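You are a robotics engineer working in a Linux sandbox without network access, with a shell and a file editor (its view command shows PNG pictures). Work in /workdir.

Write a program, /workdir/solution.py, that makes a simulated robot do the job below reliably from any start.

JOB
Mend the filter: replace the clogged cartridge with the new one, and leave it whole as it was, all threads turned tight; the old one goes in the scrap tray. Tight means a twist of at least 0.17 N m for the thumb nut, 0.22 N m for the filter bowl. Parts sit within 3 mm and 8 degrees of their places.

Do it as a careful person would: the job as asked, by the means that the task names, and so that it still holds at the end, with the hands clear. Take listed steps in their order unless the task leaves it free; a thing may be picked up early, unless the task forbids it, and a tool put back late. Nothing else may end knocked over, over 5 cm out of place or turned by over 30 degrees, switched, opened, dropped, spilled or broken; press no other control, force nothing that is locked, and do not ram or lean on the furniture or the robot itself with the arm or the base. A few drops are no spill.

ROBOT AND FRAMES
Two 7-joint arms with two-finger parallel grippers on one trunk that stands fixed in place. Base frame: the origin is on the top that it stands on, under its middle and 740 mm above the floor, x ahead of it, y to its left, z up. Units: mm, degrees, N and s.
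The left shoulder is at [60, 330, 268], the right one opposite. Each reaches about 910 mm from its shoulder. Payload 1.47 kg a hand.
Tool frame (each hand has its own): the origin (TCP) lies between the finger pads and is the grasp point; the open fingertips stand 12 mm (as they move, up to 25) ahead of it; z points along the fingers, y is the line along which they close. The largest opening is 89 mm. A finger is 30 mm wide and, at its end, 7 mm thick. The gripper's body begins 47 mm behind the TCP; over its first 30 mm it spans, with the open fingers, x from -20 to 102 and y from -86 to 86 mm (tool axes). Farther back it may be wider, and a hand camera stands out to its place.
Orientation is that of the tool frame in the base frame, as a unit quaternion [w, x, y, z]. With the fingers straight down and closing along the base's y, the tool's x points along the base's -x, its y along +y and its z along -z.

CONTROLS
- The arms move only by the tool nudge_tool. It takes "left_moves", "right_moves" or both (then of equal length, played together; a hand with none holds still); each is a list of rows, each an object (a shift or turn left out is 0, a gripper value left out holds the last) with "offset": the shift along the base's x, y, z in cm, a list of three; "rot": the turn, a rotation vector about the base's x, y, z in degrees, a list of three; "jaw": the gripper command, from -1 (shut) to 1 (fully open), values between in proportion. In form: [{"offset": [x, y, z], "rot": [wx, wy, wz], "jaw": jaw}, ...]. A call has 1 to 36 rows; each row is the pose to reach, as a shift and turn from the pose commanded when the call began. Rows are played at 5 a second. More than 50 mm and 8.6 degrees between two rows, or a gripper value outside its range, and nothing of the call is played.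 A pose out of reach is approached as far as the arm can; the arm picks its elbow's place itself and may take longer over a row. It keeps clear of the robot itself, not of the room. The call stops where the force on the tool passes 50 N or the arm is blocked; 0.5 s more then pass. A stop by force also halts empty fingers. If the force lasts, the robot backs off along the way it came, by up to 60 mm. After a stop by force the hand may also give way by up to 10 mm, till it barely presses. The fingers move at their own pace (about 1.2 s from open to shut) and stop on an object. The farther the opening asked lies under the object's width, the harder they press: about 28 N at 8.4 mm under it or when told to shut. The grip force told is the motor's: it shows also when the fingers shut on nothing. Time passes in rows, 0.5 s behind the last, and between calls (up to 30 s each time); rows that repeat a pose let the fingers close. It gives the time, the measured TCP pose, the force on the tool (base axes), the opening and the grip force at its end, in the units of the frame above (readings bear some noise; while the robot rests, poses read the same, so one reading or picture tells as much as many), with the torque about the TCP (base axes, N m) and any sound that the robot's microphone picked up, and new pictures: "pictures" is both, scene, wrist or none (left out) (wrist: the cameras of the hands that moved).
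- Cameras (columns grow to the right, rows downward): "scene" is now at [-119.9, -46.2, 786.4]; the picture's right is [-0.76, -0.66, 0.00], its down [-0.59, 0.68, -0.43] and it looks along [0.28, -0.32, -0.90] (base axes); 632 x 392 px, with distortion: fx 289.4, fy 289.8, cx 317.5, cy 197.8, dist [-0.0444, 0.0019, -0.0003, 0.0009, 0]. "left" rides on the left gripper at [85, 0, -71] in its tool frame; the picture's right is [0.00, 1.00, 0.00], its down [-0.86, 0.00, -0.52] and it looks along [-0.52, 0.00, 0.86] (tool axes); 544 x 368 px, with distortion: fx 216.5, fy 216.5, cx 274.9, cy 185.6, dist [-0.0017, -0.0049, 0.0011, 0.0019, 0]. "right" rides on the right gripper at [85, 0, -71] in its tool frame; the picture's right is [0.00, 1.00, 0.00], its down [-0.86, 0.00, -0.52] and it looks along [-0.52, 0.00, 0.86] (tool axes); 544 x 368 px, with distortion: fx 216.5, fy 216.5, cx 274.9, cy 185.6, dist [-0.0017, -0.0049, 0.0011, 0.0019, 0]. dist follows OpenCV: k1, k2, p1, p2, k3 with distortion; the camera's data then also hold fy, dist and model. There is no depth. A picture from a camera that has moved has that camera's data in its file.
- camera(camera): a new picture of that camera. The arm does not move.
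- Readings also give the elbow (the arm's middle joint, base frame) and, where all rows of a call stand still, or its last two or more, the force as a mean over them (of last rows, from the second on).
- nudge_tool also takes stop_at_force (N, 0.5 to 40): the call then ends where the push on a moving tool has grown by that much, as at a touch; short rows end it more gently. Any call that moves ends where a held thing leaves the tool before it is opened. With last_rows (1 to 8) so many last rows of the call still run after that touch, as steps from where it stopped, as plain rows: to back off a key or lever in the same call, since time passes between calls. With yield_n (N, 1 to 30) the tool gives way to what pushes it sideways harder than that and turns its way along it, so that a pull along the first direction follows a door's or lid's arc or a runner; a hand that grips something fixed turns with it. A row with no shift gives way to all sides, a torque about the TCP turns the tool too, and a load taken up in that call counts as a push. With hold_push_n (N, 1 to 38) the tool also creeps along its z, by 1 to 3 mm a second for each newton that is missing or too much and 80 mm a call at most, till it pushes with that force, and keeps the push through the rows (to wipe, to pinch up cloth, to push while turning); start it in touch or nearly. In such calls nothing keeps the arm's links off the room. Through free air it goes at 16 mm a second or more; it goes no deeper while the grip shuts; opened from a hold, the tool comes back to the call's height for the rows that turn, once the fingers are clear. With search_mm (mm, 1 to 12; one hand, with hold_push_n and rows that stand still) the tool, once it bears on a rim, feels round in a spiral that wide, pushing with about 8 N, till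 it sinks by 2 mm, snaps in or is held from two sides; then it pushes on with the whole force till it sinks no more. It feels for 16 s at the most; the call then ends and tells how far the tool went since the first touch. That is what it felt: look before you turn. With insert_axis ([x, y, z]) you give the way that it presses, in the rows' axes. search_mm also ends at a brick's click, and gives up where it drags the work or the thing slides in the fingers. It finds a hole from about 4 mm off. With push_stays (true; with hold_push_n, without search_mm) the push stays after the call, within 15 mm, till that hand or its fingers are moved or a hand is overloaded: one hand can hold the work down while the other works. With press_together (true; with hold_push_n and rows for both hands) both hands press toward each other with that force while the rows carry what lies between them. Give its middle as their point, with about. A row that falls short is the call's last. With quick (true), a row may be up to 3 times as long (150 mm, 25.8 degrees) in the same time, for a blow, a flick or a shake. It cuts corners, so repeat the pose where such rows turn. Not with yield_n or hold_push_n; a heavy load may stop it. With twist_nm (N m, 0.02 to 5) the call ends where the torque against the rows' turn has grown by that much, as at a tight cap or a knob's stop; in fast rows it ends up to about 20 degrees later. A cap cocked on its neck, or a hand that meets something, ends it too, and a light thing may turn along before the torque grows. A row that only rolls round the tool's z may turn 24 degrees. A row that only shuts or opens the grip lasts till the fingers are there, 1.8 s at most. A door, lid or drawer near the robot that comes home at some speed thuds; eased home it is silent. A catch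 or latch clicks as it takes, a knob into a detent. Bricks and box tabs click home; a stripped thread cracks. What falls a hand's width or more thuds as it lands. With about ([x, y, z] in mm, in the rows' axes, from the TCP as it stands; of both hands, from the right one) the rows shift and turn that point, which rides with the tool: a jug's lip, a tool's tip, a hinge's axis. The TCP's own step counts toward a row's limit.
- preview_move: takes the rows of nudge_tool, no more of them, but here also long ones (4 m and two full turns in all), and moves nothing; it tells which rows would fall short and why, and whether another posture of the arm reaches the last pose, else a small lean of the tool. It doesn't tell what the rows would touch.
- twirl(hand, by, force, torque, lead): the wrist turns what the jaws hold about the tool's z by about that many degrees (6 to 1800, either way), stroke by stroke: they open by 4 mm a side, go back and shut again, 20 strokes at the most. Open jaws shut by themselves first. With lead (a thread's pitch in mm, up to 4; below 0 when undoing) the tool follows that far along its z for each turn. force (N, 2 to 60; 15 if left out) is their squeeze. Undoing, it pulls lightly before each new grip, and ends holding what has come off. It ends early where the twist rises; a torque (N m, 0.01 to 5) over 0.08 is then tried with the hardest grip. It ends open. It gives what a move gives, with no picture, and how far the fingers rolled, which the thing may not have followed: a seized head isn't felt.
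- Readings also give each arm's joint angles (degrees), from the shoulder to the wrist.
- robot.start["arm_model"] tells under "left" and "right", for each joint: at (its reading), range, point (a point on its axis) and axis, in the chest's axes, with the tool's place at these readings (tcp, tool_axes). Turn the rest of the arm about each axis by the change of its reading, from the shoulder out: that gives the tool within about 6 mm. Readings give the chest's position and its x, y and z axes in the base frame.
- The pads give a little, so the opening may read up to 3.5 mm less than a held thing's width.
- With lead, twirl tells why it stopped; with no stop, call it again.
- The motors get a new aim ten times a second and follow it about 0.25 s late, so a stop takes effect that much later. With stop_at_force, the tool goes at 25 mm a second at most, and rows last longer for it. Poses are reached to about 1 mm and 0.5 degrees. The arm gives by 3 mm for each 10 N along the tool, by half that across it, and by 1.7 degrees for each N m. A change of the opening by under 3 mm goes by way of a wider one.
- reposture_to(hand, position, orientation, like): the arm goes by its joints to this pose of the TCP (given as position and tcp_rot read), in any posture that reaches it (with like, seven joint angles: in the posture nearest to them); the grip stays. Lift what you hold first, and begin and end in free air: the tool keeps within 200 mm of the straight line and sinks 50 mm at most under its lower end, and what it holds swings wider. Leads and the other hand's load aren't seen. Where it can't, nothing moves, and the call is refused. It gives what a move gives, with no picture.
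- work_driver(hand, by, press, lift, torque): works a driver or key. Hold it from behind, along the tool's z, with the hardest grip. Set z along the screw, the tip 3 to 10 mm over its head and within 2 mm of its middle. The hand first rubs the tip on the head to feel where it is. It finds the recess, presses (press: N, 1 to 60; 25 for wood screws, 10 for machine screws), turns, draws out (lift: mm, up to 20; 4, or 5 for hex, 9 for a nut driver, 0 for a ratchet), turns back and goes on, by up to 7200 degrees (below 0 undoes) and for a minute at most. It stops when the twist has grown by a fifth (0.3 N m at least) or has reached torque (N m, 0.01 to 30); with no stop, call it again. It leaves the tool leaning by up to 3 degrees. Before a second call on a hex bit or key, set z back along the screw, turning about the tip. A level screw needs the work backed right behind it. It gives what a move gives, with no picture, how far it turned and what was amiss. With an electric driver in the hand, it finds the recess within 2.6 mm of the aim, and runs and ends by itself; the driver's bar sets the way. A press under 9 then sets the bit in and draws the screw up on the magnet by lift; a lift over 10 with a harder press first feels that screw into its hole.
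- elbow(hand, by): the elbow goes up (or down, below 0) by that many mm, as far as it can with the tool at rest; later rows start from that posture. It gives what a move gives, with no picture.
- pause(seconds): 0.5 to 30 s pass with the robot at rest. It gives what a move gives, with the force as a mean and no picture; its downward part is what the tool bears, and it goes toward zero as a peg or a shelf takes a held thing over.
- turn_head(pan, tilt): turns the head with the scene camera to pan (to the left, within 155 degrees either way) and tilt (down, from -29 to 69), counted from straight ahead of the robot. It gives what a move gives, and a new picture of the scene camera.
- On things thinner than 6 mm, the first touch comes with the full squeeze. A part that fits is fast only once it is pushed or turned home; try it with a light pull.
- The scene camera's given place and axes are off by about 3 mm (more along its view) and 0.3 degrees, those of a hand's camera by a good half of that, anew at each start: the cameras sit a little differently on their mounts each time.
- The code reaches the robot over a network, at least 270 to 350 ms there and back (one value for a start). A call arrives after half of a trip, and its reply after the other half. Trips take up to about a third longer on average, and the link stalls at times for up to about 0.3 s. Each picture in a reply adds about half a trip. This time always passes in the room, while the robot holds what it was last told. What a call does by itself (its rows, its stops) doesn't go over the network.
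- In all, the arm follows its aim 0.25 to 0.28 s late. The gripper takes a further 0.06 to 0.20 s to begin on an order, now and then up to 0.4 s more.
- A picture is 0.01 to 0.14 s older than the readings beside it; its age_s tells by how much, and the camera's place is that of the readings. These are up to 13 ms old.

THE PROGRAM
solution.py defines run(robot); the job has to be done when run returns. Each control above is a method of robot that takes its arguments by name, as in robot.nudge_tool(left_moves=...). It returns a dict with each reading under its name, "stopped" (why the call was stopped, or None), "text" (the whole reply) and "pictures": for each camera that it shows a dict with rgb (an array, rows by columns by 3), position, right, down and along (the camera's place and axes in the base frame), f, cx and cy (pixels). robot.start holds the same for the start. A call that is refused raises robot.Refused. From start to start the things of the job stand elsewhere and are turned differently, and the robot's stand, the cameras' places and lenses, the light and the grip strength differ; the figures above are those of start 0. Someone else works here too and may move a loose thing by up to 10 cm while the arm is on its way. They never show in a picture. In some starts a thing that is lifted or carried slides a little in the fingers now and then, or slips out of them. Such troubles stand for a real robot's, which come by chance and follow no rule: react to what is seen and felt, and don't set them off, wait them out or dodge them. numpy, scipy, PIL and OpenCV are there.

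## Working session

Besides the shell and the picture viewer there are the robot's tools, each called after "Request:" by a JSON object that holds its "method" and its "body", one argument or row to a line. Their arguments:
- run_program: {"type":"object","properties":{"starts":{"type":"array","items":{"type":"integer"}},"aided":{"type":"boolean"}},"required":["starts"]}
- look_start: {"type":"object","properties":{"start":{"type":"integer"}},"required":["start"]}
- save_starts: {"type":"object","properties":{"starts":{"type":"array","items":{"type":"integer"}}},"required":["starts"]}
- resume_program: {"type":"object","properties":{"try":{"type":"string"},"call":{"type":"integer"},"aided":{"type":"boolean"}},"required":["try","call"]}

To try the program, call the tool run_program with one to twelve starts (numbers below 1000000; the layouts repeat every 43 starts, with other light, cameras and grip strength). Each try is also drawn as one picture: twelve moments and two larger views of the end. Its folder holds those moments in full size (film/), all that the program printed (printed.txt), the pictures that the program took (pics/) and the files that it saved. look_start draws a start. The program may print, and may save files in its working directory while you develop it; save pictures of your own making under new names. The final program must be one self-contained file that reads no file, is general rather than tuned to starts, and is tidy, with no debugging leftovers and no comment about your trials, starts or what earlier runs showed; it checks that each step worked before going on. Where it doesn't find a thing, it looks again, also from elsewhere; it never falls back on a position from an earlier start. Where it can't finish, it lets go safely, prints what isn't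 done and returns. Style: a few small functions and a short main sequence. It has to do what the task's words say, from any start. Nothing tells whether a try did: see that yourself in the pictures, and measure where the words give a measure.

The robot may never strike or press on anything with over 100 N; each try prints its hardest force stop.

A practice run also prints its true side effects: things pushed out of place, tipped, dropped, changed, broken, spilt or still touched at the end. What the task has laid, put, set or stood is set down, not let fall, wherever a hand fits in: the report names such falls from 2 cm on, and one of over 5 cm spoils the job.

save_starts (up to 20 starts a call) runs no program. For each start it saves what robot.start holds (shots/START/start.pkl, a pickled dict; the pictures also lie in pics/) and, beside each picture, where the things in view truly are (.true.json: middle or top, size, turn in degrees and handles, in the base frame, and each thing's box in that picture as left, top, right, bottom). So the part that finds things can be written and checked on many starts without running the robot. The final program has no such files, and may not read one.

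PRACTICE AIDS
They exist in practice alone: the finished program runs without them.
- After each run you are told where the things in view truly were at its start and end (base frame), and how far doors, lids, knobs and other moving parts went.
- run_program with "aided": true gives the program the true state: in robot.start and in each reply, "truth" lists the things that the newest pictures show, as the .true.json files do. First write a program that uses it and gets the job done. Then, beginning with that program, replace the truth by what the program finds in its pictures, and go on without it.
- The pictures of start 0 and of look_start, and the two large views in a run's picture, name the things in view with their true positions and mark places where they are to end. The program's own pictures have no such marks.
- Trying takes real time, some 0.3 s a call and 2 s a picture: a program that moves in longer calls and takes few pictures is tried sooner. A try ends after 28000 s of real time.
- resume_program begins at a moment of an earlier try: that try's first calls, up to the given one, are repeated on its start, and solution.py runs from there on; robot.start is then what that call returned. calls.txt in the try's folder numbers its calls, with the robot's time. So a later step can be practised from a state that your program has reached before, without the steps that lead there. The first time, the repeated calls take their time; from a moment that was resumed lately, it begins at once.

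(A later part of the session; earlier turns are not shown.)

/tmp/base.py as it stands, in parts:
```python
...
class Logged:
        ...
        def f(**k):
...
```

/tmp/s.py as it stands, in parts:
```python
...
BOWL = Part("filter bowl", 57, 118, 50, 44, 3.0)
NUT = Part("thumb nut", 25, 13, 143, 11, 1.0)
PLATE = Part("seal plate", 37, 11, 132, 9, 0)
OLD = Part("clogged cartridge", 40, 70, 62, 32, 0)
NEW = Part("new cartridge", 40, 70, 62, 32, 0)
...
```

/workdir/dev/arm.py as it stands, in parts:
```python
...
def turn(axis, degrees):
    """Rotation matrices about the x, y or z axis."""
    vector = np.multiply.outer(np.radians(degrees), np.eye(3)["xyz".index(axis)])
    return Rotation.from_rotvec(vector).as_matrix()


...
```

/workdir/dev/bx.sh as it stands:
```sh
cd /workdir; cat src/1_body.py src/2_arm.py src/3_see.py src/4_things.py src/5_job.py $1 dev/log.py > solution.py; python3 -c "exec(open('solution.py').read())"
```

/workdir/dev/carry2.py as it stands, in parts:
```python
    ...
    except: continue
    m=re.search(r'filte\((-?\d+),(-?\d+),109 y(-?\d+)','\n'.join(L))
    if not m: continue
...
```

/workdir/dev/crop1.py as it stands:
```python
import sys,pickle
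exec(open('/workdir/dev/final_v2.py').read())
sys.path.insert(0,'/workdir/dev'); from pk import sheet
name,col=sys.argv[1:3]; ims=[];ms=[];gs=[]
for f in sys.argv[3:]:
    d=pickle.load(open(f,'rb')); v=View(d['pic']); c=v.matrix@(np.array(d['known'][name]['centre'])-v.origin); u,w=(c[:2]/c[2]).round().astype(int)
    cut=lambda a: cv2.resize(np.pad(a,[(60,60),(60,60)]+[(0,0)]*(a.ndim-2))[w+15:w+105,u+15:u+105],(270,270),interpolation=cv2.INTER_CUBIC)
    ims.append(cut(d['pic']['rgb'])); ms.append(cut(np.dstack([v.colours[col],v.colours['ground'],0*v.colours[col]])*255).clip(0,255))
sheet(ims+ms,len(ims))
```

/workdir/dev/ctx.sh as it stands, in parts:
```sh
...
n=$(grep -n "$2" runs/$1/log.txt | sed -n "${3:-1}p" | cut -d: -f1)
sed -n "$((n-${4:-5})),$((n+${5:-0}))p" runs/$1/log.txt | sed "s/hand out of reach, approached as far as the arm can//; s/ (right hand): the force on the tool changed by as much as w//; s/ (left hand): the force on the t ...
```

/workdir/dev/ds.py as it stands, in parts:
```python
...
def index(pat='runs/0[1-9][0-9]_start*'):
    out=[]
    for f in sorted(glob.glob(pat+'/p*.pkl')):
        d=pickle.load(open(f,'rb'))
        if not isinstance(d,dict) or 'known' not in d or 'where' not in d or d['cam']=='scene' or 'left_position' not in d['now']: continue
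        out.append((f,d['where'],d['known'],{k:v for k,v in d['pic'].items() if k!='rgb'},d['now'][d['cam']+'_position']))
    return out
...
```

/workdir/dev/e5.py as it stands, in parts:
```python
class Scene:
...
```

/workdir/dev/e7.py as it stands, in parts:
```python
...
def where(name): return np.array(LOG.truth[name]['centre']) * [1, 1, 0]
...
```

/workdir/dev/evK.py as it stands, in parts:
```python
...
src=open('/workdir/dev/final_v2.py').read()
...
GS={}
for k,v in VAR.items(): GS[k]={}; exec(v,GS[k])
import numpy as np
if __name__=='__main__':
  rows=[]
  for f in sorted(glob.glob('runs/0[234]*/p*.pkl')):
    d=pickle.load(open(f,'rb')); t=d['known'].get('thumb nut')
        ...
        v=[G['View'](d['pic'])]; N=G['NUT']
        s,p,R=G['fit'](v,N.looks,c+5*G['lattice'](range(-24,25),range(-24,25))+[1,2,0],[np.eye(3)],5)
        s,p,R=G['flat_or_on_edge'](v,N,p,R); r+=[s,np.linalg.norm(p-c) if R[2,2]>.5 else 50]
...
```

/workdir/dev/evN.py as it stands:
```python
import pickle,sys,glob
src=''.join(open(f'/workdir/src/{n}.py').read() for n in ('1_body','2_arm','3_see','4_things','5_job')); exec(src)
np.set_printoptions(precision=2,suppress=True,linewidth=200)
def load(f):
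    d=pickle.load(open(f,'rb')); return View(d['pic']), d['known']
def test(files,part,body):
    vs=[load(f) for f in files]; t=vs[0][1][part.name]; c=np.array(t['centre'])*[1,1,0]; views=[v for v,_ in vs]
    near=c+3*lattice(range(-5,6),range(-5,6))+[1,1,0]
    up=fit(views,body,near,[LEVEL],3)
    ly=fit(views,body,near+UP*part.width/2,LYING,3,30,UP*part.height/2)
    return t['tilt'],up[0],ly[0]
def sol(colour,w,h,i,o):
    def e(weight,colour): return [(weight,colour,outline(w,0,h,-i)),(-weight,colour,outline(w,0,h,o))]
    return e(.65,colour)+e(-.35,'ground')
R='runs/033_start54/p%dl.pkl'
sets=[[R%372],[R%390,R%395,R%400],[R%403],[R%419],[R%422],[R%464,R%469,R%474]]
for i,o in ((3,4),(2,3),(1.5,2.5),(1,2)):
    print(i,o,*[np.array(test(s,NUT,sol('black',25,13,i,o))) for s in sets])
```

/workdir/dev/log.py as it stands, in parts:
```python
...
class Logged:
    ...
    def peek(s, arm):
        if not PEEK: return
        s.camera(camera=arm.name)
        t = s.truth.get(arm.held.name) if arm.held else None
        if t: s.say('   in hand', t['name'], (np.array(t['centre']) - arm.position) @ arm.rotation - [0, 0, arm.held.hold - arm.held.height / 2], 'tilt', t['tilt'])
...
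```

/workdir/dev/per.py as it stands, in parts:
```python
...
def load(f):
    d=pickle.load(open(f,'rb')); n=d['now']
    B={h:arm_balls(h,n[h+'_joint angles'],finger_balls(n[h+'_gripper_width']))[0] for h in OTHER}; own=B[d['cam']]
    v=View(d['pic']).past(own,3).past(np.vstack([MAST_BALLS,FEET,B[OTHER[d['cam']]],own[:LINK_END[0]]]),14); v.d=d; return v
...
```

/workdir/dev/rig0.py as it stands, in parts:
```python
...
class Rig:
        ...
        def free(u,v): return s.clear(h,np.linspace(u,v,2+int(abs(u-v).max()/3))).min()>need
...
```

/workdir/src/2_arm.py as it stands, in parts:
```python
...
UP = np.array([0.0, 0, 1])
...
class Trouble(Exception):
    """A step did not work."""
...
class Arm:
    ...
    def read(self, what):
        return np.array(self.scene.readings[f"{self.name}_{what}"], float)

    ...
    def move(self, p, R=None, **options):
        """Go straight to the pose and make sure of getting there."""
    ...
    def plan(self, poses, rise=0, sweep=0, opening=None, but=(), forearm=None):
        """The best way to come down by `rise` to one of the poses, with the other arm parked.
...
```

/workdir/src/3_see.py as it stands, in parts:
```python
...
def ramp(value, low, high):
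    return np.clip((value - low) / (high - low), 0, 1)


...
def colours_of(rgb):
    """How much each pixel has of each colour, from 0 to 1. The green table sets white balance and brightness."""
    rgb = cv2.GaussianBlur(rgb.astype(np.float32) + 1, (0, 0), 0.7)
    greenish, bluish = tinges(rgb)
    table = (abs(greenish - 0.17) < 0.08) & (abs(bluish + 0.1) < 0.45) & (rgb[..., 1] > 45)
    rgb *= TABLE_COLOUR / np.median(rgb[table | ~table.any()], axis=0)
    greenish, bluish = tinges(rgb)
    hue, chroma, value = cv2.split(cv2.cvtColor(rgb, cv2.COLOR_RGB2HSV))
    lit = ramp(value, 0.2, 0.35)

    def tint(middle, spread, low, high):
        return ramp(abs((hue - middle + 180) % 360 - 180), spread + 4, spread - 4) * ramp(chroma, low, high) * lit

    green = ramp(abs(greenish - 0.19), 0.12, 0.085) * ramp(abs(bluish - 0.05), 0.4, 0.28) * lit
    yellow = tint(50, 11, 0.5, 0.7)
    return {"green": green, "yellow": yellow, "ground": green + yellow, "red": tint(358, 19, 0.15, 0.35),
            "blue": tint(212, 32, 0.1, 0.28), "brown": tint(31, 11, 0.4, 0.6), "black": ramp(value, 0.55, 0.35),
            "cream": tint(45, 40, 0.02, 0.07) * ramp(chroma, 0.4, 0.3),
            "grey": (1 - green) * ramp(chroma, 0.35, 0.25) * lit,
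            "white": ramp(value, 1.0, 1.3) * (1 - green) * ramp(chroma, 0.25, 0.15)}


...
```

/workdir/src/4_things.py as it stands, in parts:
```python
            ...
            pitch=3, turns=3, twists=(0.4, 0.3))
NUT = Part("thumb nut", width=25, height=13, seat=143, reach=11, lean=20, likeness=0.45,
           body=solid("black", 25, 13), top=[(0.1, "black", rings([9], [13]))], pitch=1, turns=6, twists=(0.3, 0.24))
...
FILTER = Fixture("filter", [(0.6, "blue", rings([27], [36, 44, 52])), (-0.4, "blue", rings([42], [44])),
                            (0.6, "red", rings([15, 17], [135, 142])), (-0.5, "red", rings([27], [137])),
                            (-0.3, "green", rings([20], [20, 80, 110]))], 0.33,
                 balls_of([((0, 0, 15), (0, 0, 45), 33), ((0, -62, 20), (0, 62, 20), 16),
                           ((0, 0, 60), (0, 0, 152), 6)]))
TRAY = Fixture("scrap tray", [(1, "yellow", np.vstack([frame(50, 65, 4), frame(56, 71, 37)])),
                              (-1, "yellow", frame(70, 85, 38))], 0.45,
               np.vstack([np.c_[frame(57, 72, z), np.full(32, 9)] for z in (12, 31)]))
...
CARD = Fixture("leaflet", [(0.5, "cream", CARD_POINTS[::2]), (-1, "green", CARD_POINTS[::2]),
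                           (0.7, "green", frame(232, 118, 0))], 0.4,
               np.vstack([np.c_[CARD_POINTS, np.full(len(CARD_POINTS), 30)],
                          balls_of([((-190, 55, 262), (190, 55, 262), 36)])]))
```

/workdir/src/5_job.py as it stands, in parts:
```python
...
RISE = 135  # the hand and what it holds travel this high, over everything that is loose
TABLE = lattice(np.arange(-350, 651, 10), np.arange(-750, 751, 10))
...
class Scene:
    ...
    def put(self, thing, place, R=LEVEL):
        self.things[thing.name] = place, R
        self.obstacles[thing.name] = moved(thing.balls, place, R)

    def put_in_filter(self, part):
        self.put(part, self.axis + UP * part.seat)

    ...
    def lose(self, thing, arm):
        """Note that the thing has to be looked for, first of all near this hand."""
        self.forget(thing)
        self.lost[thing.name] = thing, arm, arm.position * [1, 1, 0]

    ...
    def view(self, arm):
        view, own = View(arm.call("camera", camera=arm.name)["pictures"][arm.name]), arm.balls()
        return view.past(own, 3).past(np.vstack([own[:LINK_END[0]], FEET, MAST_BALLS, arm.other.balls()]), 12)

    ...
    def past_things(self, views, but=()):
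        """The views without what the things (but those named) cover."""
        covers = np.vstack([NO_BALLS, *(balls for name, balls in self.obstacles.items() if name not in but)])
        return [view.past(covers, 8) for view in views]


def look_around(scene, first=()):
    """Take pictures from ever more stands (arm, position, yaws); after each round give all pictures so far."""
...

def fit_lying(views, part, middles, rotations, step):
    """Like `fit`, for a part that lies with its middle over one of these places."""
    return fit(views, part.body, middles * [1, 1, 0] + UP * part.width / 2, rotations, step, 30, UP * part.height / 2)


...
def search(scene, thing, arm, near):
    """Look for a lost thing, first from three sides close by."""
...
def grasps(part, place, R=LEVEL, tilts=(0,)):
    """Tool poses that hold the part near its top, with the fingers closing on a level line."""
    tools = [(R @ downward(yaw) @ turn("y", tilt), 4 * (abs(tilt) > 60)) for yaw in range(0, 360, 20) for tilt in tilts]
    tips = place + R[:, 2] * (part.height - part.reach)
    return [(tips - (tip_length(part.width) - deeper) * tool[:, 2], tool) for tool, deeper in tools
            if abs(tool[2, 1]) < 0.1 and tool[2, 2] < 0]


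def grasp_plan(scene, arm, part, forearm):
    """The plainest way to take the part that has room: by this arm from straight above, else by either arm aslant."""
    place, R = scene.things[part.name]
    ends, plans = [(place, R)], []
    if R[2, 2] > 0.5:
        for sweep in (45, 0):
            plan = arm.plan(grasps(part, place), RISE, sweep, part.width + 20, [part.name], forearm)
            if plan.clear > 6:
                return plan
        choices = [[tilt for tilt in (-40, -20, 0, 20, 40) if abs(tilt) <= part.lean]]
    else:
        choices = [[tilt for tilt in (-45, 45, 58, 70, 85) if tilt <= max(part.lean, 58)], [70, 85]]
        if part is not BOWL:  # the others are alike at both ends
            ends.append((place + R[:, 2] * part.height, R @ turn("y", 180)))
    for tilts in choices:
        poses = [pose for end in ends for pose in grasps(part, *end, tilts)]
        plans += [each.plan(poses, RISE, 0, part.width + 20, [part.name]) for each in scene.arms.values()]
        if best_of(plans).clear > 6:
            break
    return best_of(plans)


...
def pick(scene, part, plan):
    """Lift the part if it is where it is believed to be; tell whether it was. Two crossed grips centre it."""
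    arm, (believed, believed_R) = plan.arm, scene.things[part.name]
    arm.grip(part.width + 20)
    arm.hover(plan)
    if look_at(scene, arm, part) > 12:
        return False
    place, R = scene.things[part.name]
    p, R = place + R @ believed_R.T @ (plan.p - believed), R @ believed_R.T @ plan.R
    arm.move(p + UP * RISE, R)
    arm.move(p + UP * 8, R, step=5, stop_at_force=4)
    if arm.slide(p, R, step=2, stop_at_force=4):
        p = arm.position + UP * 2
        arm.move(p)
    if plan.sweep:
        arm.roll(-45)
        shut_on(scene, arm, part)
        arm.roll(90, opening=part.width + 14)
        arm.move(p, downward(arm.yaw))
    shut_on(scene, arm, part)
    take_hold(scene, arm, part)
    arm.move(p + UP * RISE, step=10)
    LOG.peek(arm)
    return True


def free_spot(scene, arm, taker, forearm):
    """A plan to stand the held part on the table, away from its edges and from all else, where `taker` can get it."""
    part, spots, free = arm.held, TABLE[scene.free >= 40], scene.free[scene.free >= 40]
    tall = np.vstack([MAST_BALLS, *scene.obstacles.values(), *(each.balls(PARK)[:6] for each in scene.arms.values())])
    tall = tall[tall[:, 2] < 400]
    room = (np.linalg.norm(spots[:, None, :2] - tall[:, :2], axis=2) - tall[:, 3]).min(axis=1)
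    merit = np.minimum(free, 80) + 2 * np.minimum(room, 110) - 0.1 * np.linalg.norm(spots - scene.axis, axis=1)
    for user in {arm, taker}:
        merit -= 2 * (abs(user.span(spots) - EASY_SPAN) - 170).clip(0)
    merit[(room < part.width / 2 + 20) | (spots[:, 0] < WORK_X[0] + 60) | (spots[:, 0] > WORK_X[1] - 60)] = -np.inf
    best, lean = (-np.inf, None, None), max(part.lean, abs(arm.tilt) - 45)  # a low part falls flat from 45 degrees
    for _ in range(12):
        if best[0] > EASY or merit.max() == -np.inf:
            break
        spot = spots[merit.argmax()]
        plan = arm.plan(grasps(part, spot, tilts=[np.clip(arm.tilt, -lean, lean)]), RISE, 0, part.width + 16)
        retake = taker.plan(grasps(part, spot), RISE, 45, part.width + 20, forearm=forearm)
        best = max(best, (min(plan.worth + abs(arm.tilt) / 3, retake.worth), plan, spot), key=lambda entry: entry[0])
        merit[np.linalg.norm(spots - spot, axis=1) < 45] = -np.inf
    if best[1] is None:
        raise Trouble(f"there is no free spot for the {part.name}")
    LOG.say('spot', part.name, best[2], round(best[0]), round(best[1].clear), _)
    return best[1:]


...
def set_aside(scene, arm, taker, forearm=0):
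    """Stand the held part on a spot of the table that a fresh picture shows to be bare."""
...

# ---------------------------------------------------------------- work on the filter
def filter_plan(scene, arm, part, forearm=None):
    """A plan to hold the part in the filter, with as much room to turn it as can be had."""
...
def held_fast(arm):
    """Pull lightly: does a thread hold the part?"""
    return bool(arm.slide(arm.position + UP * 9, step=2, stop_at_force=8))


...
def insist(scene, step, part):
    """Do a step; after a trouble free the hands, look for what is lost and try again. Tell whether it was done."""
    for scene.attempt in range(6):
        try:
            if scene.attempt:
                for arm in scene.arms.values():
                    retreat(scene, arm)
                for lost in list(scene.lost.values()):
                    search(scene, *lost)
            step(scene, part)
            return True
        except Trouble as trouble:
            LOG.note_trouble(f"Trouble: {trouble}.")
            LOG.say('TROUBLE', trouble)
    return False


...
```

```bash
cd /workdir; sed -i "s#runs/0\[234\]\*/p\*.pkl#runs/0[234]*/p[0-9]*.pkl#" dev/evK.py; export OMP_NUM_THREADS=1; timeout 570 python3 dev/evK.py
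```

```text
128 ['old', 'A', 'B', 'C']
0 [0.36 0.62 0.14 0.28 0.06 0.28 0.15 0.  ]
5 [0.59 0.85 0.21 0.79 0.24 1.01 0.31 0.63]
50 [ 0.71  2.14  0.52  2.18  0.53 50.    0.58  2.03]
95 [ 0.79  4.1   0.65 50.    0.64 97.74  0.73 50.  ]
100 [  0.8  125.5    0.71 167.92   0.7  167.54   0.75 117.57]
runs/033_start60/p216r.pkl [5.3000e-01 1.1872e+02 1.5000e-01 1.1872e+02 6.0000e-02 1.3373e+02
 1.6000e-01 1.1757e+02]
runs/037_start80/p442r.pkl [0.68 1.9  0.17 3.5  0.07 4.48 0.29 3.88]
runs/039_start74/p562r.pkl [6.5000e-01 1.1900e+00 1.4000e-01 1.2204e+02 8.0000e-02 1.2345e+02
 2.5000e-01 5.5100e+00]
runs/033_start60/p400r.pkl [5.4000e-01 2.2900e+00 1.4000e-01 1.2125e+02 9.0000e-02 1.3515e+02
 1.5000e-01 6.6900e+00]
runs/039_start57/p545r.pkl [5.4000e-01 3.3800e+00 1.4000e-01 1.2295e+02 1.3000e-01 1.4988e+02
 2.3000e-01 6.9400e+00]
runs/042_start100/p427r.pkl [ 0.68  0.79  0.2   3.29  0.2  50.    0.33  2.53]
runs/023_start0/p216l.pkl [  0.73   1.43   0.21 167.92   0.25 167.54   0.31   4.63]
runs/023_start0/p385l.pkl [  0.72   1.33   0.21   1.4    0.24 166.79   0.3    2.4 ]
runs/023_start19/p204l.pkl [ 0.63  2.7   0.22  4.98  0.23 50.    0.31  3.86]
runs/042_start55/p261l.pkl [  0.7    2.38   0.23  50.     0.28 142.79   0.26   3.13]
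```

```bash
cd /workdir; python3 - <<'E'
s=open('dev/evK.py').read()
i=s.index(" 'A':"); j=s.index("GS={}")
s=s[:i]+''' 'A':src.replace(a,'"black": ramp(value, 0.45, 0.25),'),
 'B':src.replace(a,'"black": ramp(value, 0.38, 0.2),'),
 'C':src.replace(a,'"black": ramp(value, 0.55, 0.15),')}
'''+s[j:]
s=s.replace("import numpy as np\n","import numpy as np; np.set_printoptions(suppress=True,linewidth=200)\n")
open('dev/evK.py','w').write(s)
E
export OMP_NUM_THREADS=1; timeout 570 python3 dev/evK.py; python3 dev/crop1.py "thumb nut" black runs/033_start60/p216r.pkl runs/033_start60/p400r.pkl runs/039_start57/p545r.pkl runs/037_start80/p442r.pkl runs/023_start19/p204l.pkl
```

```text
128 ['old', 'A', 'B', 'C']
0 [0.36 0.62 0.46 0.28 0.38 0.4  0.36 0.62]
5 [0.59 0.85 0.6  0.83 0.48 0.77 0.54 0.81]
50 [0.71 2.14 0.71 2.12 0.67 2.07 0.64 2.1 ]
95 [0.79 4.1  0.77 3.74 0.75 4.07 0.73 3.78]
100 [  0.8  125.5    0.79  50.     0.78 121.33   0.75 125.94]
runs/042_start129/p464l.pkl [  0.36 125.5    0.46  50.     0.39   4.16   0.36 125.94]
runs/023_start8/p354r.pkl [0.68 4.51 0.51 4.58 0.38 4.9  0.49 4.22]
runs/039_start91/p209l.pkl [0.64 2.25 0.55 2.97 0.44 2.24 0.48 2.62]
runs/020_start2/p207r.pkl [  0.75   2.18   0.61   2.02   0.44 121.33   0.57   2.18]
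runs/033_start53/p226l.pkl [0.72 0.88 0.58 0.28 0.45 0.4  0.54 0.71]
runs/041_start263/p658l.pkl [0.71 1.4  0.61 1.4  0.47 1.62 0.54 1.4 ]
runs/023_start1/p210r.pkl [0.72 3.83 0.61 3.01 0.48 3.97 0.55 3.01]
runs/023_start1/p342r.pkl [0.72 5.04 0.61 5.31 0.48 5.31 0.56 5.57]
runs/020_start2/p449r.pkl [0.76 2.36 0.63 1.63 0.49 2.06 0.58 2.18]
runs/023_start8/p199r.pkl [ 0.67  1.25  0.56  1.01  0.55 50.    0.49  1.12]
```

View /workdir/v.png

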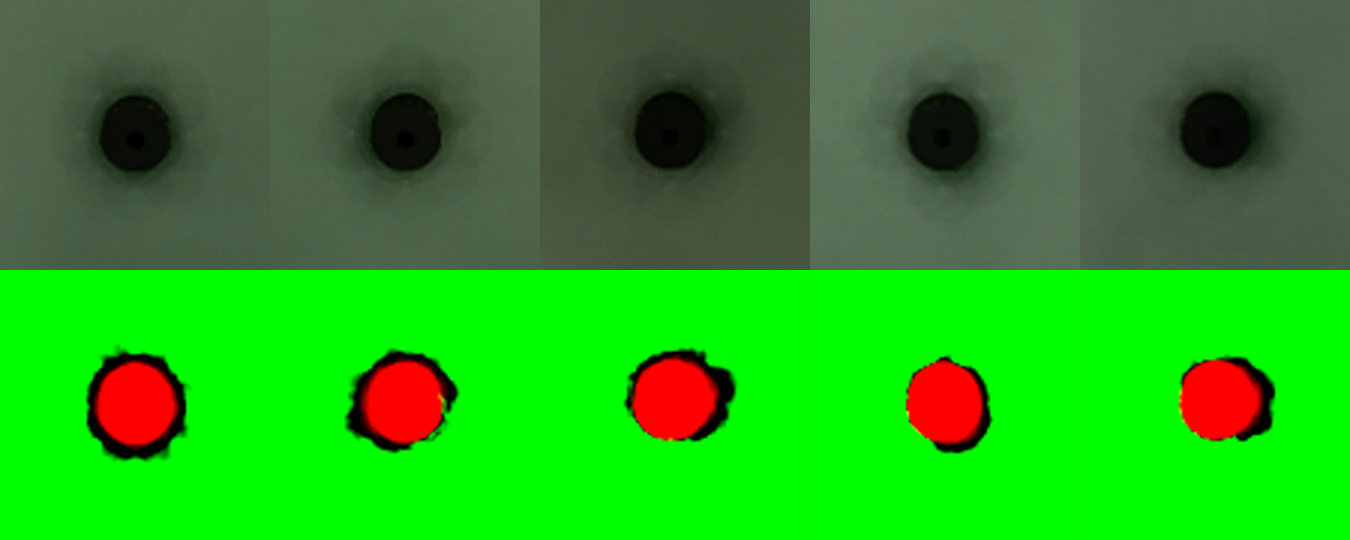

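```bash
cd /workdir; python3 - <<'E'
s=open('dev/evK.py').read()
i=s.index(" 'A':"); j=s.index("GS={}")
s=s[:i]+''' 'A':rel(.28,.1,2,15),'B':rel(.22,.08,2,15),'C':rel(.25,.05,2,21)}
'''+s[j:]
s=s.replace("VAR=","rel=lambda hi,lo,sg,k: src.replace(a,f'\"black\": ramp(value, 0.55, 0.35) * ramp(value - cv2.erode(cv2.GaussianBlur(value, (0, 0), {sg}), np.ones(({k}, {k}))), {hi}, {lo}),')\nVAR=",1)
s=s.replace("range(-24,25),range(-24,25)","range(-12,13),range(-12,13)")
open('dev/evK.py','w').write(s)
E
export OMP_NUM_THREADS=1; timeout 570 python3 dev/evK.py; cat dev/evN2.py | head -50; grep -l "seen thumb nut.*\]  *\[\|seen thumb nut.*lying" runs/*/log.txt | tr '\n' ' '
```

```text
128 ['old', 'A', 'B', 'C']
0 [0.27 0.62 0.4  0.62 0.45 0.4  0.44 0.12]
5 [0.59 0.85 0.62 0.8  0.57 0.85 0.51 0.79]
50 [0.71 2.13 0.7  2.09 0.68 2.03 0.62 2.13]
95 [0.79 3.87 0.77 3.84 0.76 3.64 0.69 3.78]
100 [0.8  5.04 0.79 5.31 0.78 5.31 0.72 5.31]
runs/042_start129/p464l.pkl [0.27 3.88 0.4  3.89 0.45 3.95 0.44 3.95]
runs/033_start60/p216r.pkl [0.48 1.35 0.55 1.01 0.54 1.01 0.46 1.35]
runs/033_start48/p219l.pkl [0.72 2.13 0.62 1.82 0.54 2.03 0.47 2.49]
runs/033_start53/p226l.pkl [0.72 0.88 0.59 0.8  0.51 0.76 0.47 0.12]
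runs/039_start91/p209l.pkl [0.64 2.25 0.58 3.63 0.54 2.97 0.47 3.16]
runs/023_start8/p354r.pkl [0.68 4.51 0.62 4.67 0.55 4.58 0.51 4.81]
runs/023_start8/p199r.pkl [0.67 1.25 0.63 1.25 0.57 1.07 0.51 1.01]
runs/023_start1/p210r.pkl [0.72 3.83 0.65 3.01 0.58 3.01 0.51 3.72]
runs/033_start48/p360l.pkl [0.71 1.13 0.65 0.91 0.59 0.91 0.52 0.52]
runs/042_start263/p215l.pkl [0.71 2.25 0.65 2.49 0.59 2.63 0.52 2.25]
exec(open('/workdir/dev/evN.py').read().split("def sol(")[0])
import re
rows={NUT.name:[],PLATE.name:[]}
for run in sorted(glob.glob(sys.argv[1])):
    L=open(run+'/log.txt').read().splitlines()
    for a,b in zip(L,L[1:]):
        m=re.match(r'(\d+) camera (\w)\w+ view<look_at',a); n=re.match(r'seen (thumb nut|seal plate)',b)
        if m and n:
            part=NUT if n[1]==NUT.name else PLATE
            t=test([f'{run}/p{int(m[1]):03d}{m[2]}.pkl'],part,part.body)
            rows[part.name].append(t)
for k,v in rows.items():
    v=np.array(v); flat=(v[:,0]<20)|(v[:,0]>160)
    print(k,len(v),'flat: lying-standing',np.percentile(v[flat,2]-v[flat,1],[0,50,90,100]),'edge',v[~flat,2]-v[~flat,1])
runs/020_start10/log.txt runs/020_start5/log.txt runs/020_start7/log.txt runs/023_start12/log.txt runs/033_start54/log.txt runs/033_start64/log.txt runs/034_start54/log.txt runs/035_start54/log.txt runs/039_start23/log.txt runs/042_start129/log.txt runs/042_start67/log.txt 
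```

```bash
cd /workdir; cat > dev/evK2.py <<'E'
import sys,re; sys.path.insert(0,'/workdir/dev')
from evK import *
class Rb:
    Refused=Exception
    def __init__(s,d): s.start=d['now']; s.d=d
    def camera(s,camera): return dict(s.d['now'],pictures={camera:s.d['pic']})
for run in sys.argv[1:]:
    L=open(f'runs/{run}/log.txt').read().splitlines(); cur=[]; done=0
    for l in L:
        m=re.match(r'(\d+) camera (\w)\w+ view<look_around.*search',l)
        if m: cur.append(f'runs/{run}/p{int(m[1]):03d}{m[2]}.pkl')
        elif 'TROUBLE' in l or 'look_at' in l: cur=[]
        elif l.startswith('seen thumb nut') and cur and done<3:
            done+=1; D=[pickle.load(open(f,'rb')) for f in cur]; K=D[-1]['known']; c=np.array(K['thumb nut']['centre'])*[1,1,0]; out=[]
            for k in ('old','B'):
                G=GS[k]; N=G['NUT']; sc=G['Scene'](Rb(D[-1])); views=[]
                for d in D: s=G['Scene'](Rb(d)); views.append(s.view(s.arms[d['cam']]))
                F=np.array(list(map(int,re.search(r'filte\((-?\d+),(-?\d+),109','\n'.join(L)).groups()))+[0.]); sc.put(G['FILTER'],F)
                for p in G['PARTS']:
                    if p is not N and p.name in K: sc.put(p,np.array(K[p.name]['centre'])-[0,0,p.height/2])
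                if 'leaflet' in K: sc.put(G['CARD'],np.array(K['leaflet']['centre'])*[1,1,0],G['turn']('z',K['leaflet']['yaw']))
                views=sc.past_things(views); T=G['TABLE']; T=T[G['gaps'](np.c_[T,0*T[:,0]][:,None],G['FEET'])>10]
                far=np.linalg.norm(T-c,axis=1)>45; r=[]
                for P in (T[~far],T[far]):
                    if not len(P): continue
                    a=max((G['fit'](views,N.looks,P+sh,[np.eye(3)],5) for sh in G['lattice']((0,5),(0,5))),key=lambda f:f[0]); b=G['fit_lying'](views,N,P,G['LYING'][:6],10)
                    r.append('%.2f/%.2f'%(a[0],b[0]))
                out.append(k+' '+' false '.join(r))
            print(run,len(D),K['thumb nut']['centre'],K['thumb nut']['tilt'],' | '.join(out),flush=True)
E
export OMP_NUM_THREADS=1; (timeout 560 python3 dev/evK2.py 042_start129 042_start67 039_start23 033_start64 > /tmp/e1.txt 2>&1 & timeout 560 python3 dev/evK2.py 033_start54 023_start12 020_start10 020_start5 020_start7 > /tmp/e2.txt 2>&1; wait); cat /tmp/e1.txt /tmp/e2.txt
```

```text
042_start129 3 [-70.0, -140.0, 7.0] 180 old 0.44/0.36 false 0.28/0.26 | B 0.54/0.40 false 0.29/0.26
042_start129 7 [-70.0, -140.0, 7.0] 180 old 0.38/0.31 false 0.26/0.28 | B 0.48/0.32 false 0.29/0.27
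042_start129 13 [-70.0, -140.0, 7.0] 180 old 0.43/0.29 false 0.26/0.28 | B 0.49/0.35 false 0.25/0.27
042_start67 3 [87.0, -156.0, 7.0] 0 old 0.69/0.49 false 0.33/0.36 | B 0.68/0.49 false 0.27/0.34
039_start23 3 [13.0, 174.0, 7.0] 0 old 0.86/0.64 false 0.17/0.26 | B 0.76/0.65 false 0.17/0.18
033_start64 3 [348.0, 30.0, 7.0] 0 old 0.89/0.61 false 0.33/0.30 | B 0.86/0.62 false 0.37/0.30
033_start54 3 [66.0, -122.0, 13.0] 90 old 0.67/0.56 false 0.34/0.35 | B 0.51/0.49 false 0.36/0.39
033_start54 3 [-197.0, -149.0, 13.0] 90 old 0.74/0.65 false 0.32/0.36 | B 0.67/0.62 false 0.37/0.37
023_start12 3 [49.0, -90.0, 7.0] 0 old 0.78/0.53 false 0.31/0.26 | B 0.75/0.53 false 0.30/0.26
020_start10 3 [-438.0, -1698.0, -727.0] 90 old 0.11/0.14 | B 0.11/0.14
020_start5 3 [450.0, 222.0, 7.0] 0 old 0.67/0.48 false 0.17/0.19 | B 0.58/0.49 false 0.12/0.16
020_start7 4 [60.0, 367.0, 13.0] 90 old 0.08/0.12 false 0.23/0.24 | B 0.08/0.12 false 0.23/0.24
```

```bash
cd /workdir; python3 - <<'E'
p='src/3_see.py'; s=open(p).read()
a='''    return {"green": green, "yellow": yellow, "ground": green + yellow, "red": tint(358, 19, 0.15, 0.35),
            "blue": tint(212, 32, 0.1, 0.28), "brown": tint(31, 11, 0.4, 0.6), "black": ramp(value, 0.55, 0.35),
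'''
assert a in s
s=s.replace(a,'''    darkest = cv2.erode(cv2.GaussianBlur(value, (0, 0), 2), np.ones((15, 15)))
    black = ramp(value, 0.55, 0.35) * ramp(value - darkest, 0.22, 0.08)  # a black thing is darker than its shadow
    return {"green": green, "yellow": yellow, "ground": green + yellow, "red": tint(358, 19, 0.15, 0.35),
            "blue": tint(212, 32, 0.1, 0.28), "brown": tint(31, 11, 0.4, 0.6), "black": black,
''')
open(p,'w').write(s)
p='src/4_things.py'; s=open(p).read()
a="reach=11, lean=20, likeness=0.45"; assert a in s
open(p,'w').write(s.replace(a,"reach=11, lean=20, likeness=0.41"))
E
cat > /tmp/edge.py <<'E'
import sys; sys.path.insert(0,'/workdir/dev')
from evK import *
for f in sorted(glob.glob('runs/0[234]*/p[0-9]*.pkl')):
    d=pickle.load(open(f,'rb')); t=d['known'].get('thumb nut')
    if 'look_at' not in d['where'] or not t or not 0<t['centre'][2]<15 or not 45<t['tilt']<135: continue
    c=np.array(t['centre'])*[1,1,0]; r=[]
    if np.linalg.norm((np.array(d['now'][d['cam']+'_position'])-c)[:2])>40: continue
    for k in ('old','B'):
        G=GS[k]; v=[G['View'](d['pic'])]; N=G['NUT']; near=c+3*G['lattice'](range(-5,6),range(-5,6))
        r+=[G['fit'](v,N.body,near,[np.eye(3)],3)[0],G['fit_lying'](v,N,near,G['LYING'][:6],3)[0]]
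    print(f,np.round(r,2))
E
python3 /tmp/edge.py; cat dev/bx.sh dev/x8.py
```

```text
runs/033_start54/p403l.pkl [0.55 0.67 0.53 0.66]
runs/033_start54/p419l.pkl [0.61 0.78 0.53 0.69]
runs/033_start54/p422l.pkl [0.53 0.74 0.42 0.6 ]
runs/035_start54/p043l.pkl [0.59 0.73 0.58 0.69]
cd /workdir; cat src/1_body.py src/2_arm.py src/3_see.py src/4_things.py src/5_job.py $1 dev/log.py > solution.py; python3 -c "exec(open('solution.py').read())"


def run(robot):
    scene = Scene(robot); arm = scene.arms['right']
    def show(tag):
        b = arm.balls(); card = moved(CARD.balls, np.array([328., -82, 0]), turn('z', -81))
        g = np.linalg.norm(b[:, None, :3] - card[:, :3], axis=2) - b[:, 3:] - card[:, 3]
        i, j = np.unravel_index(g.argmin(), g.shape)
        print(tag, arm.position, 'yaw %.0f' % arm.yaw, arm.joints, 'card gap %.0f' % g.min(), b[i], card[j], 'link', np.searchsorted(LINK_END, i, 'right'), 'xmax %.0f' % (b[:, 0] + b[:, 3]).max())
    show('start')
    s = arm.roll(90, opening=39); show('rolled ' + str(s))
    LOG.camera(camera='scene')
```

```bash
cd /workdir; cat > dev/x9.py <<'E'


def run(robot):
    scene = Scene(robot); arm = scene.worker = scene.arms['left']
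    scene.put(FILTER, np.array([0., -170, 0])); scene.put(TRAY, np.array([0., -500, 0])); scene.put(BOWL, np.array([140., -140, 0]))
    scene.put(OLD, np.array([0., -500, 4])); scene.put_in_filter(NEW); scene.put_in_filter(PLATE); scene.floor = RISE
    scene.free = np.where((TABLE[:, 0] < 180) & (TABLE[:, 0] > -330) & (TABLE[:, 1] < 400) & (abs(TABLE - scene.axis) > [90, 130, 5]).any(axis=1), 50., 0)
    scene.lose(NUT, arm)
    search(scene, *scene.lost[NUT.name])
    print(insist(scene, put_on, NUT))
E
grep "seen leaflet" runs/042_start129/log.txt; sh dev/bx.sh dev/x9.py
```

```text
seen leaflet 0.70 [-235.3  153.3    0. ]   no truth
```

Request:
{"method": "resume_program", "body": {
  "try": "042_start129",
  "call": 356,
  "aided": true
}}

```text
start 129: the program ran to its end; ended at 1498 s after 292 calls; force stops 0; side effects: wf nut is still touched; picture: runs/043_start129/film.png
truly, at the start (base frame, mm): new cartridge middle [109.0, 79.0, 35.0], turned 99.0 degrees; seal plate middle [0.0, -170.0, 137.0], turned 90.0 degrees; thumb nut middle [0.0, -170.0, 149.0], turned 90.0 degrees; filter bowl middle [0.0, -170.0, 109.0], turned 90.0 degrees; clogged cartridge middle [0.0, -170.0, 97.0], turned 90.0 degrees; scrap tray top [0.0, -500.0, 4.0], turned 90.0 degrees
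truly, at the end (base frame, mm): new cartridge middle [0.0, -170.0, 97.0], turned -7.0 degrees; seal plate middle [0.0, -171.0, 138.0], turned -19.0 degrees; thumb nut middle [0.0, -171.0, 158.0], turned 8.0 degrees; filter bowl middle [140.0, -140.0, 59.0], turned -116.0 degrees; clogged cartridge middle [-3.0, -499.0, 39.0], turned -134.0 degrees; scrap tray top [0.0, -500.0, 4.0], turned 90.0 degrees; scrap tray middle [0.0, -500.0, 20.0], turned 90.0 degrees; leaflet middle [-247.0, 127.0, 133.0], turned 110.0 degrees
False
```

```bash
cd /workdir; cp dev/final_v2.py solution.py; grep -n "TROUBLE\|^seen\|^fetch\|^spot\|in hand" runs/043_start129/log.txt | cut -c1-170 | head -70
```

```text
16:seen thumb nut 0.78 [-132.5 -213.8    6.5]  [78. 64.] err [0.5 2.2] tilt 180 
17:fetch thumb nut left 28.0 45 [ 54.4  64.2  87.5  91.9 -64.2  86.9   5. ]
22:seen thumb nut 0.68 [-132.5 -213.8    6.5]   err [0.5 2.2] tilt 180 
33:   in hand thumb nut [-0.5 -0.9  0. ] tilt 180
38:TROUBLE the thumb nut is not in the left hand
53:seen thumb nut 0.68 [ -58.1 -195.6    6.5]  [68. 52.] err [-0.1  0.4] tilt 162 
54:fetch thumb nut left 17.4 0 [ 61.3  54.5  75.7  86.4 -60.   99.4 -20. ]
60:seen thumb nut 0.46 [ -55.6 -193.8    6.5]   err [2.4 2.2] tilt 162 
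68:   in hand thumb nut [2.8 0.  1.5] tilt 161
69:spot thumb nut [-140. -200.    0.] 33 18 1
79:   in hand thumb nut [2.4 0.3 1.4] tilt 161
83:seen thumb nut 0.76 [-138.1 -200.     6.5]   err [-1.1  3. ] tilt 180 
84:fetch thumb nut left 26.7 45 [ 53.5  58.6  84.1  95.4 -58.9  82.1  85. ]
89:seen thumb nut 0.72 [-136.6 -199.6    6.5]   err [0.4 3.4] tilt 180 
100:   in hand thumb nut [-0.9  0.1 -0.5] tilt 180
114:   in hand thumb nut [-0.8 -0.2 -0.4] tilt 180
117:   in hand thumb nut [-0.3  0.1 -0.3] tilt 180
120:   in hand thumb nut [-0.6 -0.2 -1.2] tilt 180
123:   in hand thumb nut [-1.  -0.2 -1.6] tilt 180
125:TROUBLE the thread of the thumb nut did not take
127:spot thumb nut [-140. -200.    0.] 40 33 1
138:   in hand thumb nut [-0.7  0.2 -1.4] tilt 180
142:seen thumb nut 0.71 [-141.2 -200.     6.5]   err [-1.2  1. ] tilt 180 
143:fetch thumb nut left 24.6 45 [  54.1   58.1   83.5   95.1  -58.4   81.8 -115. ]
147:seen thumb nut 0.60 [-140.9 -199.4    6.5]   err [-0.9  1.6] tilt 180 
158:   in hand thumb nut [-0.5 -0.5  0.9] tilt 180
168:   in hand thumb nut [-0.6  0.3  0.8] tilt 180
171:   in hand thumb nut [-0.4 -0.2  0.2] tilt 179
174:   in hand thumb nut [-0.9  0.1 -0.2] tilt 180
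176:TROUBLE the thread of the thumb nut did not take
178:spot thumb nut [-140. -200.    0.] 40 32 1
189:   in hand thumb nut [-0.9 -0.1  0.2] tilt 180
193:seen thumb nut 0.71 [-141.9 -199.4    6.5]   err [-0.9  1.6] tilt 180 
194:fetch thumb nut left 23.8 45 [  54.1   57.8   83.3   95.3  -58.2   81.5 -115. ]
198:seen thumb nut 0.61 [-142.2 -199.8    6.5]   err [-1.2  1.2] tilt 180 
209:   in hand thumb nut [-1.3 -0.2 -1.5] tilt 180
219:   in hand thumb nut [-1.5 -0.  -0.5] tilt 180
222:   in hand thumb nut [-1.7 -0.3 -1.2] tilt 180
225:   in hand thumb nut [-1.6 -0.4 -1.4] tilt 180
227:TROUBLE the thread of the thumb nut did not take
229:spot thumb nut [-140. -200.    0.] 40 33 1
240:   in hand thumb nut [-1.   0.3 -1.3] tilt 180
244:seen thumb nut 0.70 [-141.2 -199.6    6.5]   err [-1.2  1.4] tilt 180 
245:fetch thumb nut left 24.4 45 [  54.    58.    83.4   95.2  -58.3   81.7 -115. ]
249:seen thumb nut 0.60 [-141.6 -200.2    6.5]   err [-1.6  0.8] tilt 180 
255:TROUBLE the fingers missed the thumb nut
268:seen thumb nut 0.78 [ -83.1 -263.1    6.5]  [78. 68.] err [-2.1  1.9] tilt 180 
269:fetch thumb nut right 39.3 0 [161.7 -42.   -4.7 161.6  -3.6  80.3   0. ]
281:seen thumb nut 0.57 [ -85.9 -264.1    6.5]   err [-4.9  0.9] tilt 180 
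289:   in hand thumb nut [-3.8  0.3  5.6] tilt 178
290:spot thumb nut [170.  40.   0.] 29 28 1
311:   in hand thumb nut [-3.  -0.1  5.4] tilt 178
315:seen thumb nut 0.64 [167.5  40.6   6.5]   err [-0.5  3.6] tilt 178 
316:fetch thumb nut left 13.5 45 [ 59.7 -27.7   9.8 154.1   5.7  53.3  85. ]
326:seen thumb nut 0.66 [166.2  38.1   6.5]   err [-1.8  1.1] tilt 178 
337:   in hand thumb nut [1.3 0.3 0. ] tilt 180
352:   in hand thumb nut [ 0.8  0.3 -0.7] tilt 180
355:   in hand thumb nut [ 0.9 -0.6 -1.1] tilt 180
358:   in hand thumb nut [ 0.9 -0.6 -1.1] tilt 180
361:   in hand thumb nut [ 0.5 -0.2 -1.1] tilt 180
363:TROUBLE the thread of the thumb nut did not take
```

```bash
cd /workdir; sed -n '112,125p;166,176p' runs/043_start129/log.txt | sed "s/ (left hand): the force on the tool changed by as much as//; s/  */ /g" | cut -c1-260; echo; for f in runs/*/log.txt; do a=$(grep -o "thumb([-0-9]*,[-0-9]*,149 y[-0-9]* t[0-9]*)" $f | tail -1); b=$(grep -o "\(thumb\|seal \|new c\)([-0-9]*,[-0-9]*,[0-9]* y[-0-9]* t\(1[5-8][0-9]\|9[0-9]\|8[5-9]\))" $f | cut -c1-5 | sort | uniq -c | tr -d '\n' | sed 's/  */ /g'); [ -n "$b" ] && echo "$f $b | $(grep -c 'did not take' $f) | $(grep -o '\(thumb\|seal \|new c\)([-0-9]*,[-0-9]*,\(149\|13[678]\|97\) y[-0-9]* t1[5-8][0-9])' $f | tail -1)"; done
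```

```text
94 t1070 l slide<move<to_axis<lower_onto [ 0.2 -169.3 203. ] yaw-145 tilt0 F [-1. 1.1 -0.2] Tz 0.0 w 24.9 27.3 q [170.0, -60.0]
95 camera left peek<lower_onto<put_on<insist thumb(1,-169,183 y57 t180)
 in hand thumb nut [-0.8 -0.2 -0.4] tilt 180
96 t1076 l slide<lower_onto<put_on<insist [ -0.2 -169.2 180.1] yaw-145 tilt0 F [ 0.8 -0.4 0.8] Tz 0.0 w 24.9 27.5 q {'stop_at_force': 3} STOP 24 [170.0, -50.0]
97 camera left peek<lower_onto<put_on<insist thumb(0,-169,160 y57 t180)
 in hand thumb nut [-0.3 0.1 -0.3] tilt 180
98 t1085 l lower_onto<put_on<insist [ -0.5 -171.3 169.2] yaw-146 tilt0 F [ 0.5 -0.1 7.1] Tz -0.01 w 24.9 28.0 q [28, 42, 83, 111, -44, 70, -18] {'hold_push_n': 8, 'search_mm': 6} STOP 4 (left hand): it sank and bears again, or is held from two {'the left tool 
99 camera left peek<lower_onto<put_on<insist new c(0,-170,97 y-5 t0) seal (0,-171,138 y3 t0) thumb(0,-171,150 y57 t180)
 in hand thumb nut [-0.6 -0.2 -1.2] tilt 180
100 t1090 l roll<start_thread<put_on<insist [ -0.4 -169.2 168.8] yaw64 tilt0 F [0.2 0.5 5.7] Tz -0.01 w 24.9 28.1 q {'hold_push_n': 4, 'twist_nm': 0.15, 'about': [0.5, 1.3000000000000114, -0.0]} [20.0, -210.0]
101 camera left peek<start_thread<put_on<insist new c(0,-170,97 y-6 t0) seal (0,-169,138 y-5 t0) thumb(-1,-170,150 y-93 t180)
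 in hand thumb nut [-1. -0.2 -1.6] tilt 180
102 t1092 l slide<held_fast<start_thread<put_on [ -0.1 -168.8 176.2] yaw65 tilt0 F [-0.6 0.2 -0.1] Tz -0.02 w 24.9 27.6 q {'stop_at_force': 8} [20.0, -210.0]
TROUBLE the thread of the thumb nut did not take
135 t1160 l slide<move<to_axis<lower_onto [ -0.3 -169.5 203.2] yaw-145 tilt0 F [-0.5 0.6 0. ] Tz -0.01 w 24.6 28.0 q [170.0, -60.0]
136 camera left peek<lower_onto<put_on<insist thumb(0,-169,182 y-28 t180)
 in hand thumb nut [-0.6 0.3 0.8] tilt 180
137 t1169 l slide<lower_onto<put_on<insist [ -0.5 -170.2 170.6] yaw-145 tilt0 F [0.2 0.6 0.3] Tz -0.02 w 24.6 27.9 q {'stop_at_force': 3} STOP 35 [170.0, -60.0]
138 camera left peek<lower_onto<put_on<insist seal (0,-170,138 y-5 t0) thumb(0,-170,150 y-28 t179)
 in hand thumb nut [-0.4 -0.2 0.2] tilt 179
139 t1174 l roll<start_thread<put_on<insist [ 0.3 -169.2 170.2] yaw65 tilt0 F [0.6 0.3 3.1] Tz 0.0 w 24.6 28.1 q {'hold_push_n': 4, 'twist_nm': 0.15, 'about': [0.5, 0.19999999999998863, -0.0]} [20.0, -210.0]
140 camera left peek<start_thread<put_on<insist new c(0,-170,97 y-7 t0) seal (1,-170,138 y-13 t0) thumb(0,-170,150 y-178 t180)
 in hand thumb nut [-0.9 0.1 -0.2] tilt 180
141 t1176 l slide<held_fast<start_thread<put_on [ 0.8 -169.8 178. ] yaw65 tilt0 F [-0.4 0.5 0.7] Tz -0.02 w 24.6 28.2 q {'stop_at_force': 8} [20.0, -200.0]
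TROUBLE the thread of the thumb nut did not take

runs/019_start2/log.txt  1 seal 1 thumb | 0 | 
runs/019_start27/log.txt  1 thumb | 0 | 
runs/020_start10/log.txt  1 new c | 0 | 
runs/020_start11/log.txt  1 new c | 0 | 
runs/020_start12/log.txt  7 seal  | 0 | seal (149,-221,137 y-48 t180)
runs/020_start18/log.txt  1 new c | 0 | 
runs/020_start4/log.txt  1 new c | 0 | 
runs/020_start5/log.txt  1 new c | 0 | 
runs/020_start7/log.txt  1 thumb | 0 | 
runs/032_start24/log.txt  4 new c | 0 | 
runs/032_start3/log.txt  7 new c | 0 | 
runs/032_start8/log.txt  7 new c | 0 | 
runs/033_start54/log.txt  8 thumb | 0 | 
runs/034_start54/log.txt  1 thumb | 0 | 
runs/035_start54/log.txt  2 thumb | 0 | 
runs/039_start23/log.txt  11 new c | 0 | new c(150,220,97 y58 t180)
runs/042_start129/log.txt  1 thumb | 0 | 
runs/043_start129/log.txt  35 thumb | 4 | thumb(168,37,138 y-14 t178)
```

```bash
cd /workdir; cp -r src src_bak5; python3 - <<'E'
p='src/5_job.py'; s=open(p).read()
def rep(a,b,n=1):
    global s
    assert s.count(a)==n,(a,s.count(a))
    s=s.replace(a,b)
rep('''def grasp_plan(scene''','''def both_ends(part, place, R):
    """The two poses that a lying part may have, since its ends look alike."""
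    return [(place, R), (place + R[:, 2] * part.height, R @ turn("y", 180))]


def grasp_plan(scene''')
rep('''        if part is not BOWL:  # the others are alike at both ends
            ends.append((place + R[:, 2] * part.height, R @ turn("y", 180)))
''','''        if part is not BOWL:
            ends = both_ends(part, place, R)
''')
rep('''    best, lean = (-np.inf, None, None), max(part.lean, abs(arm.tilt) - 45)  # a low part falls flat from 45 degrees
''','''    best = -np.inf, None, None
    lean = max(part.lean, min(abs(arm.tilt) - 45, 60))  # a low part tips flat from 45 degrees
''')
rep('''# ---------------------------------------------------------------- work on the filter
''','''def pick_aslant(scene, arm, part, tilts):
    for _ in range(3):
        poses = grasps(part, *scene.things[part.name], tilts)
        if pick(scene, part, arm.plan(poses, RISE, 0, part.width + 20, [part.name])):
            return
    raise Trouble(f"the {part.name} could not be picked up")


def turn_over(scene, arm):
    """Put the held low part down, then tip it onto its edge, and from there onto its other face."""
    part = arm.held
    set_aside(scene, arm, arm)
    pick_aslant(scene, arm, part, [-part.lean])
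    arm.tilt += 180
    set_aside(scene, arm, arm)
    place, R = scene.things[part.name]
    if R[2, 2] < 0.5:
        scene.put(part, *max(both_ends(part, place, R), key=lambda end: end[1][:, 2] @ arm.rotation[:, 2]))
        pick_aslant(scene, arm, part, [70, 85])
        set_aside(scene, arm, arm)


# ---------------------------------------------------------------- work on the filter
''')
rep('''    LOG.peek(arm)
    if not held_fast(arm):
        raise Trouble(f"the thread of the {part.name} did not take")
''','''    LOG.peek(arm)
    sunk = arm.position[2] < part.seat + part.hold + 3
    if held_fast(arm):
        return
    if sunk and part is NUT:  # upside down, it slides over the thread
        arm.move(scene.axis + UP * part.over, step=5, stop_at_force=15)
        turn_over(scene, arm)
    raise Trouble(f"the thread of the {part.name} did not take")
''')
rep("for scene.attempt in range(6):","for scene.attempt in range(9):")
open(p,'w').write(s)
p='dev/x9.py'; s=open(p).read()
rep("    scene.lose(NUT, arm)\n","""    scene.put(CARD, np.array([-235.3, 153.3, 0]), turn('z', 110)); scene.free[np.linalg.norm(TABLE - scene.place(CARD), axis=1) < 220] = 0
    scene.lose(NUT, arm)
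""")
open(p,'w').write(s)
E
sh dev/bx.sh dev/x9.py
```

```text
(no output)
```

Request:
{"method": "resume_program", "body": {
  "try": "042_start129",
  "call": 356,
  "aided": true
}}

```text
start 129: the program ran to its end; ended at 2322 s after 664 calls; force stops 0; side effects: none; picture: runs/044_start129/film.png
truly, at the start (base frame, mm): new cartridge middle [109.0, 79.0, 35.0], turned 99.0 degrees; seal plate middle [0.0, -170.0, 137.0], turned 90.0 degrees; thumb nut middle [0.0, -170.0, 149.0], turned 90.0 degrees; filter bowl middle [0.0, -170.0, 109.0], turned 90.0 degrees; clogged cartridge middle [0.0, -170.0, 97.0], turned 90.0 degrees; scrap tray top [0.0, -500.0, 4.0], turned 90.0 degrees
truly, at the end (base frame, mm): new cartridge middle [0.0, -170.0, 97.0], turned -74.0 degrees; seal plate middle [-1.0, -170.0, 137.0], turned -94.0 degrees; thumb nut middle [0.0, -170.0, 149.0], turned 21.0 degrees; filter bowl middle [140.0, -140.0, 59.0], turned -116.0 degrees; clogged cartridge middle [-3.0, -499.0, 39.0], turned -134.0 degrees; scrap tray top [0.0, -500.0, 4.0], turned 90.0 degrees; scrap tray middle [0.0, -500.0, 20.0], turned 90.0 degrees; leaflet middle [-247.0, 127.0, 133.0], turned 110.0 degrees
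True
```

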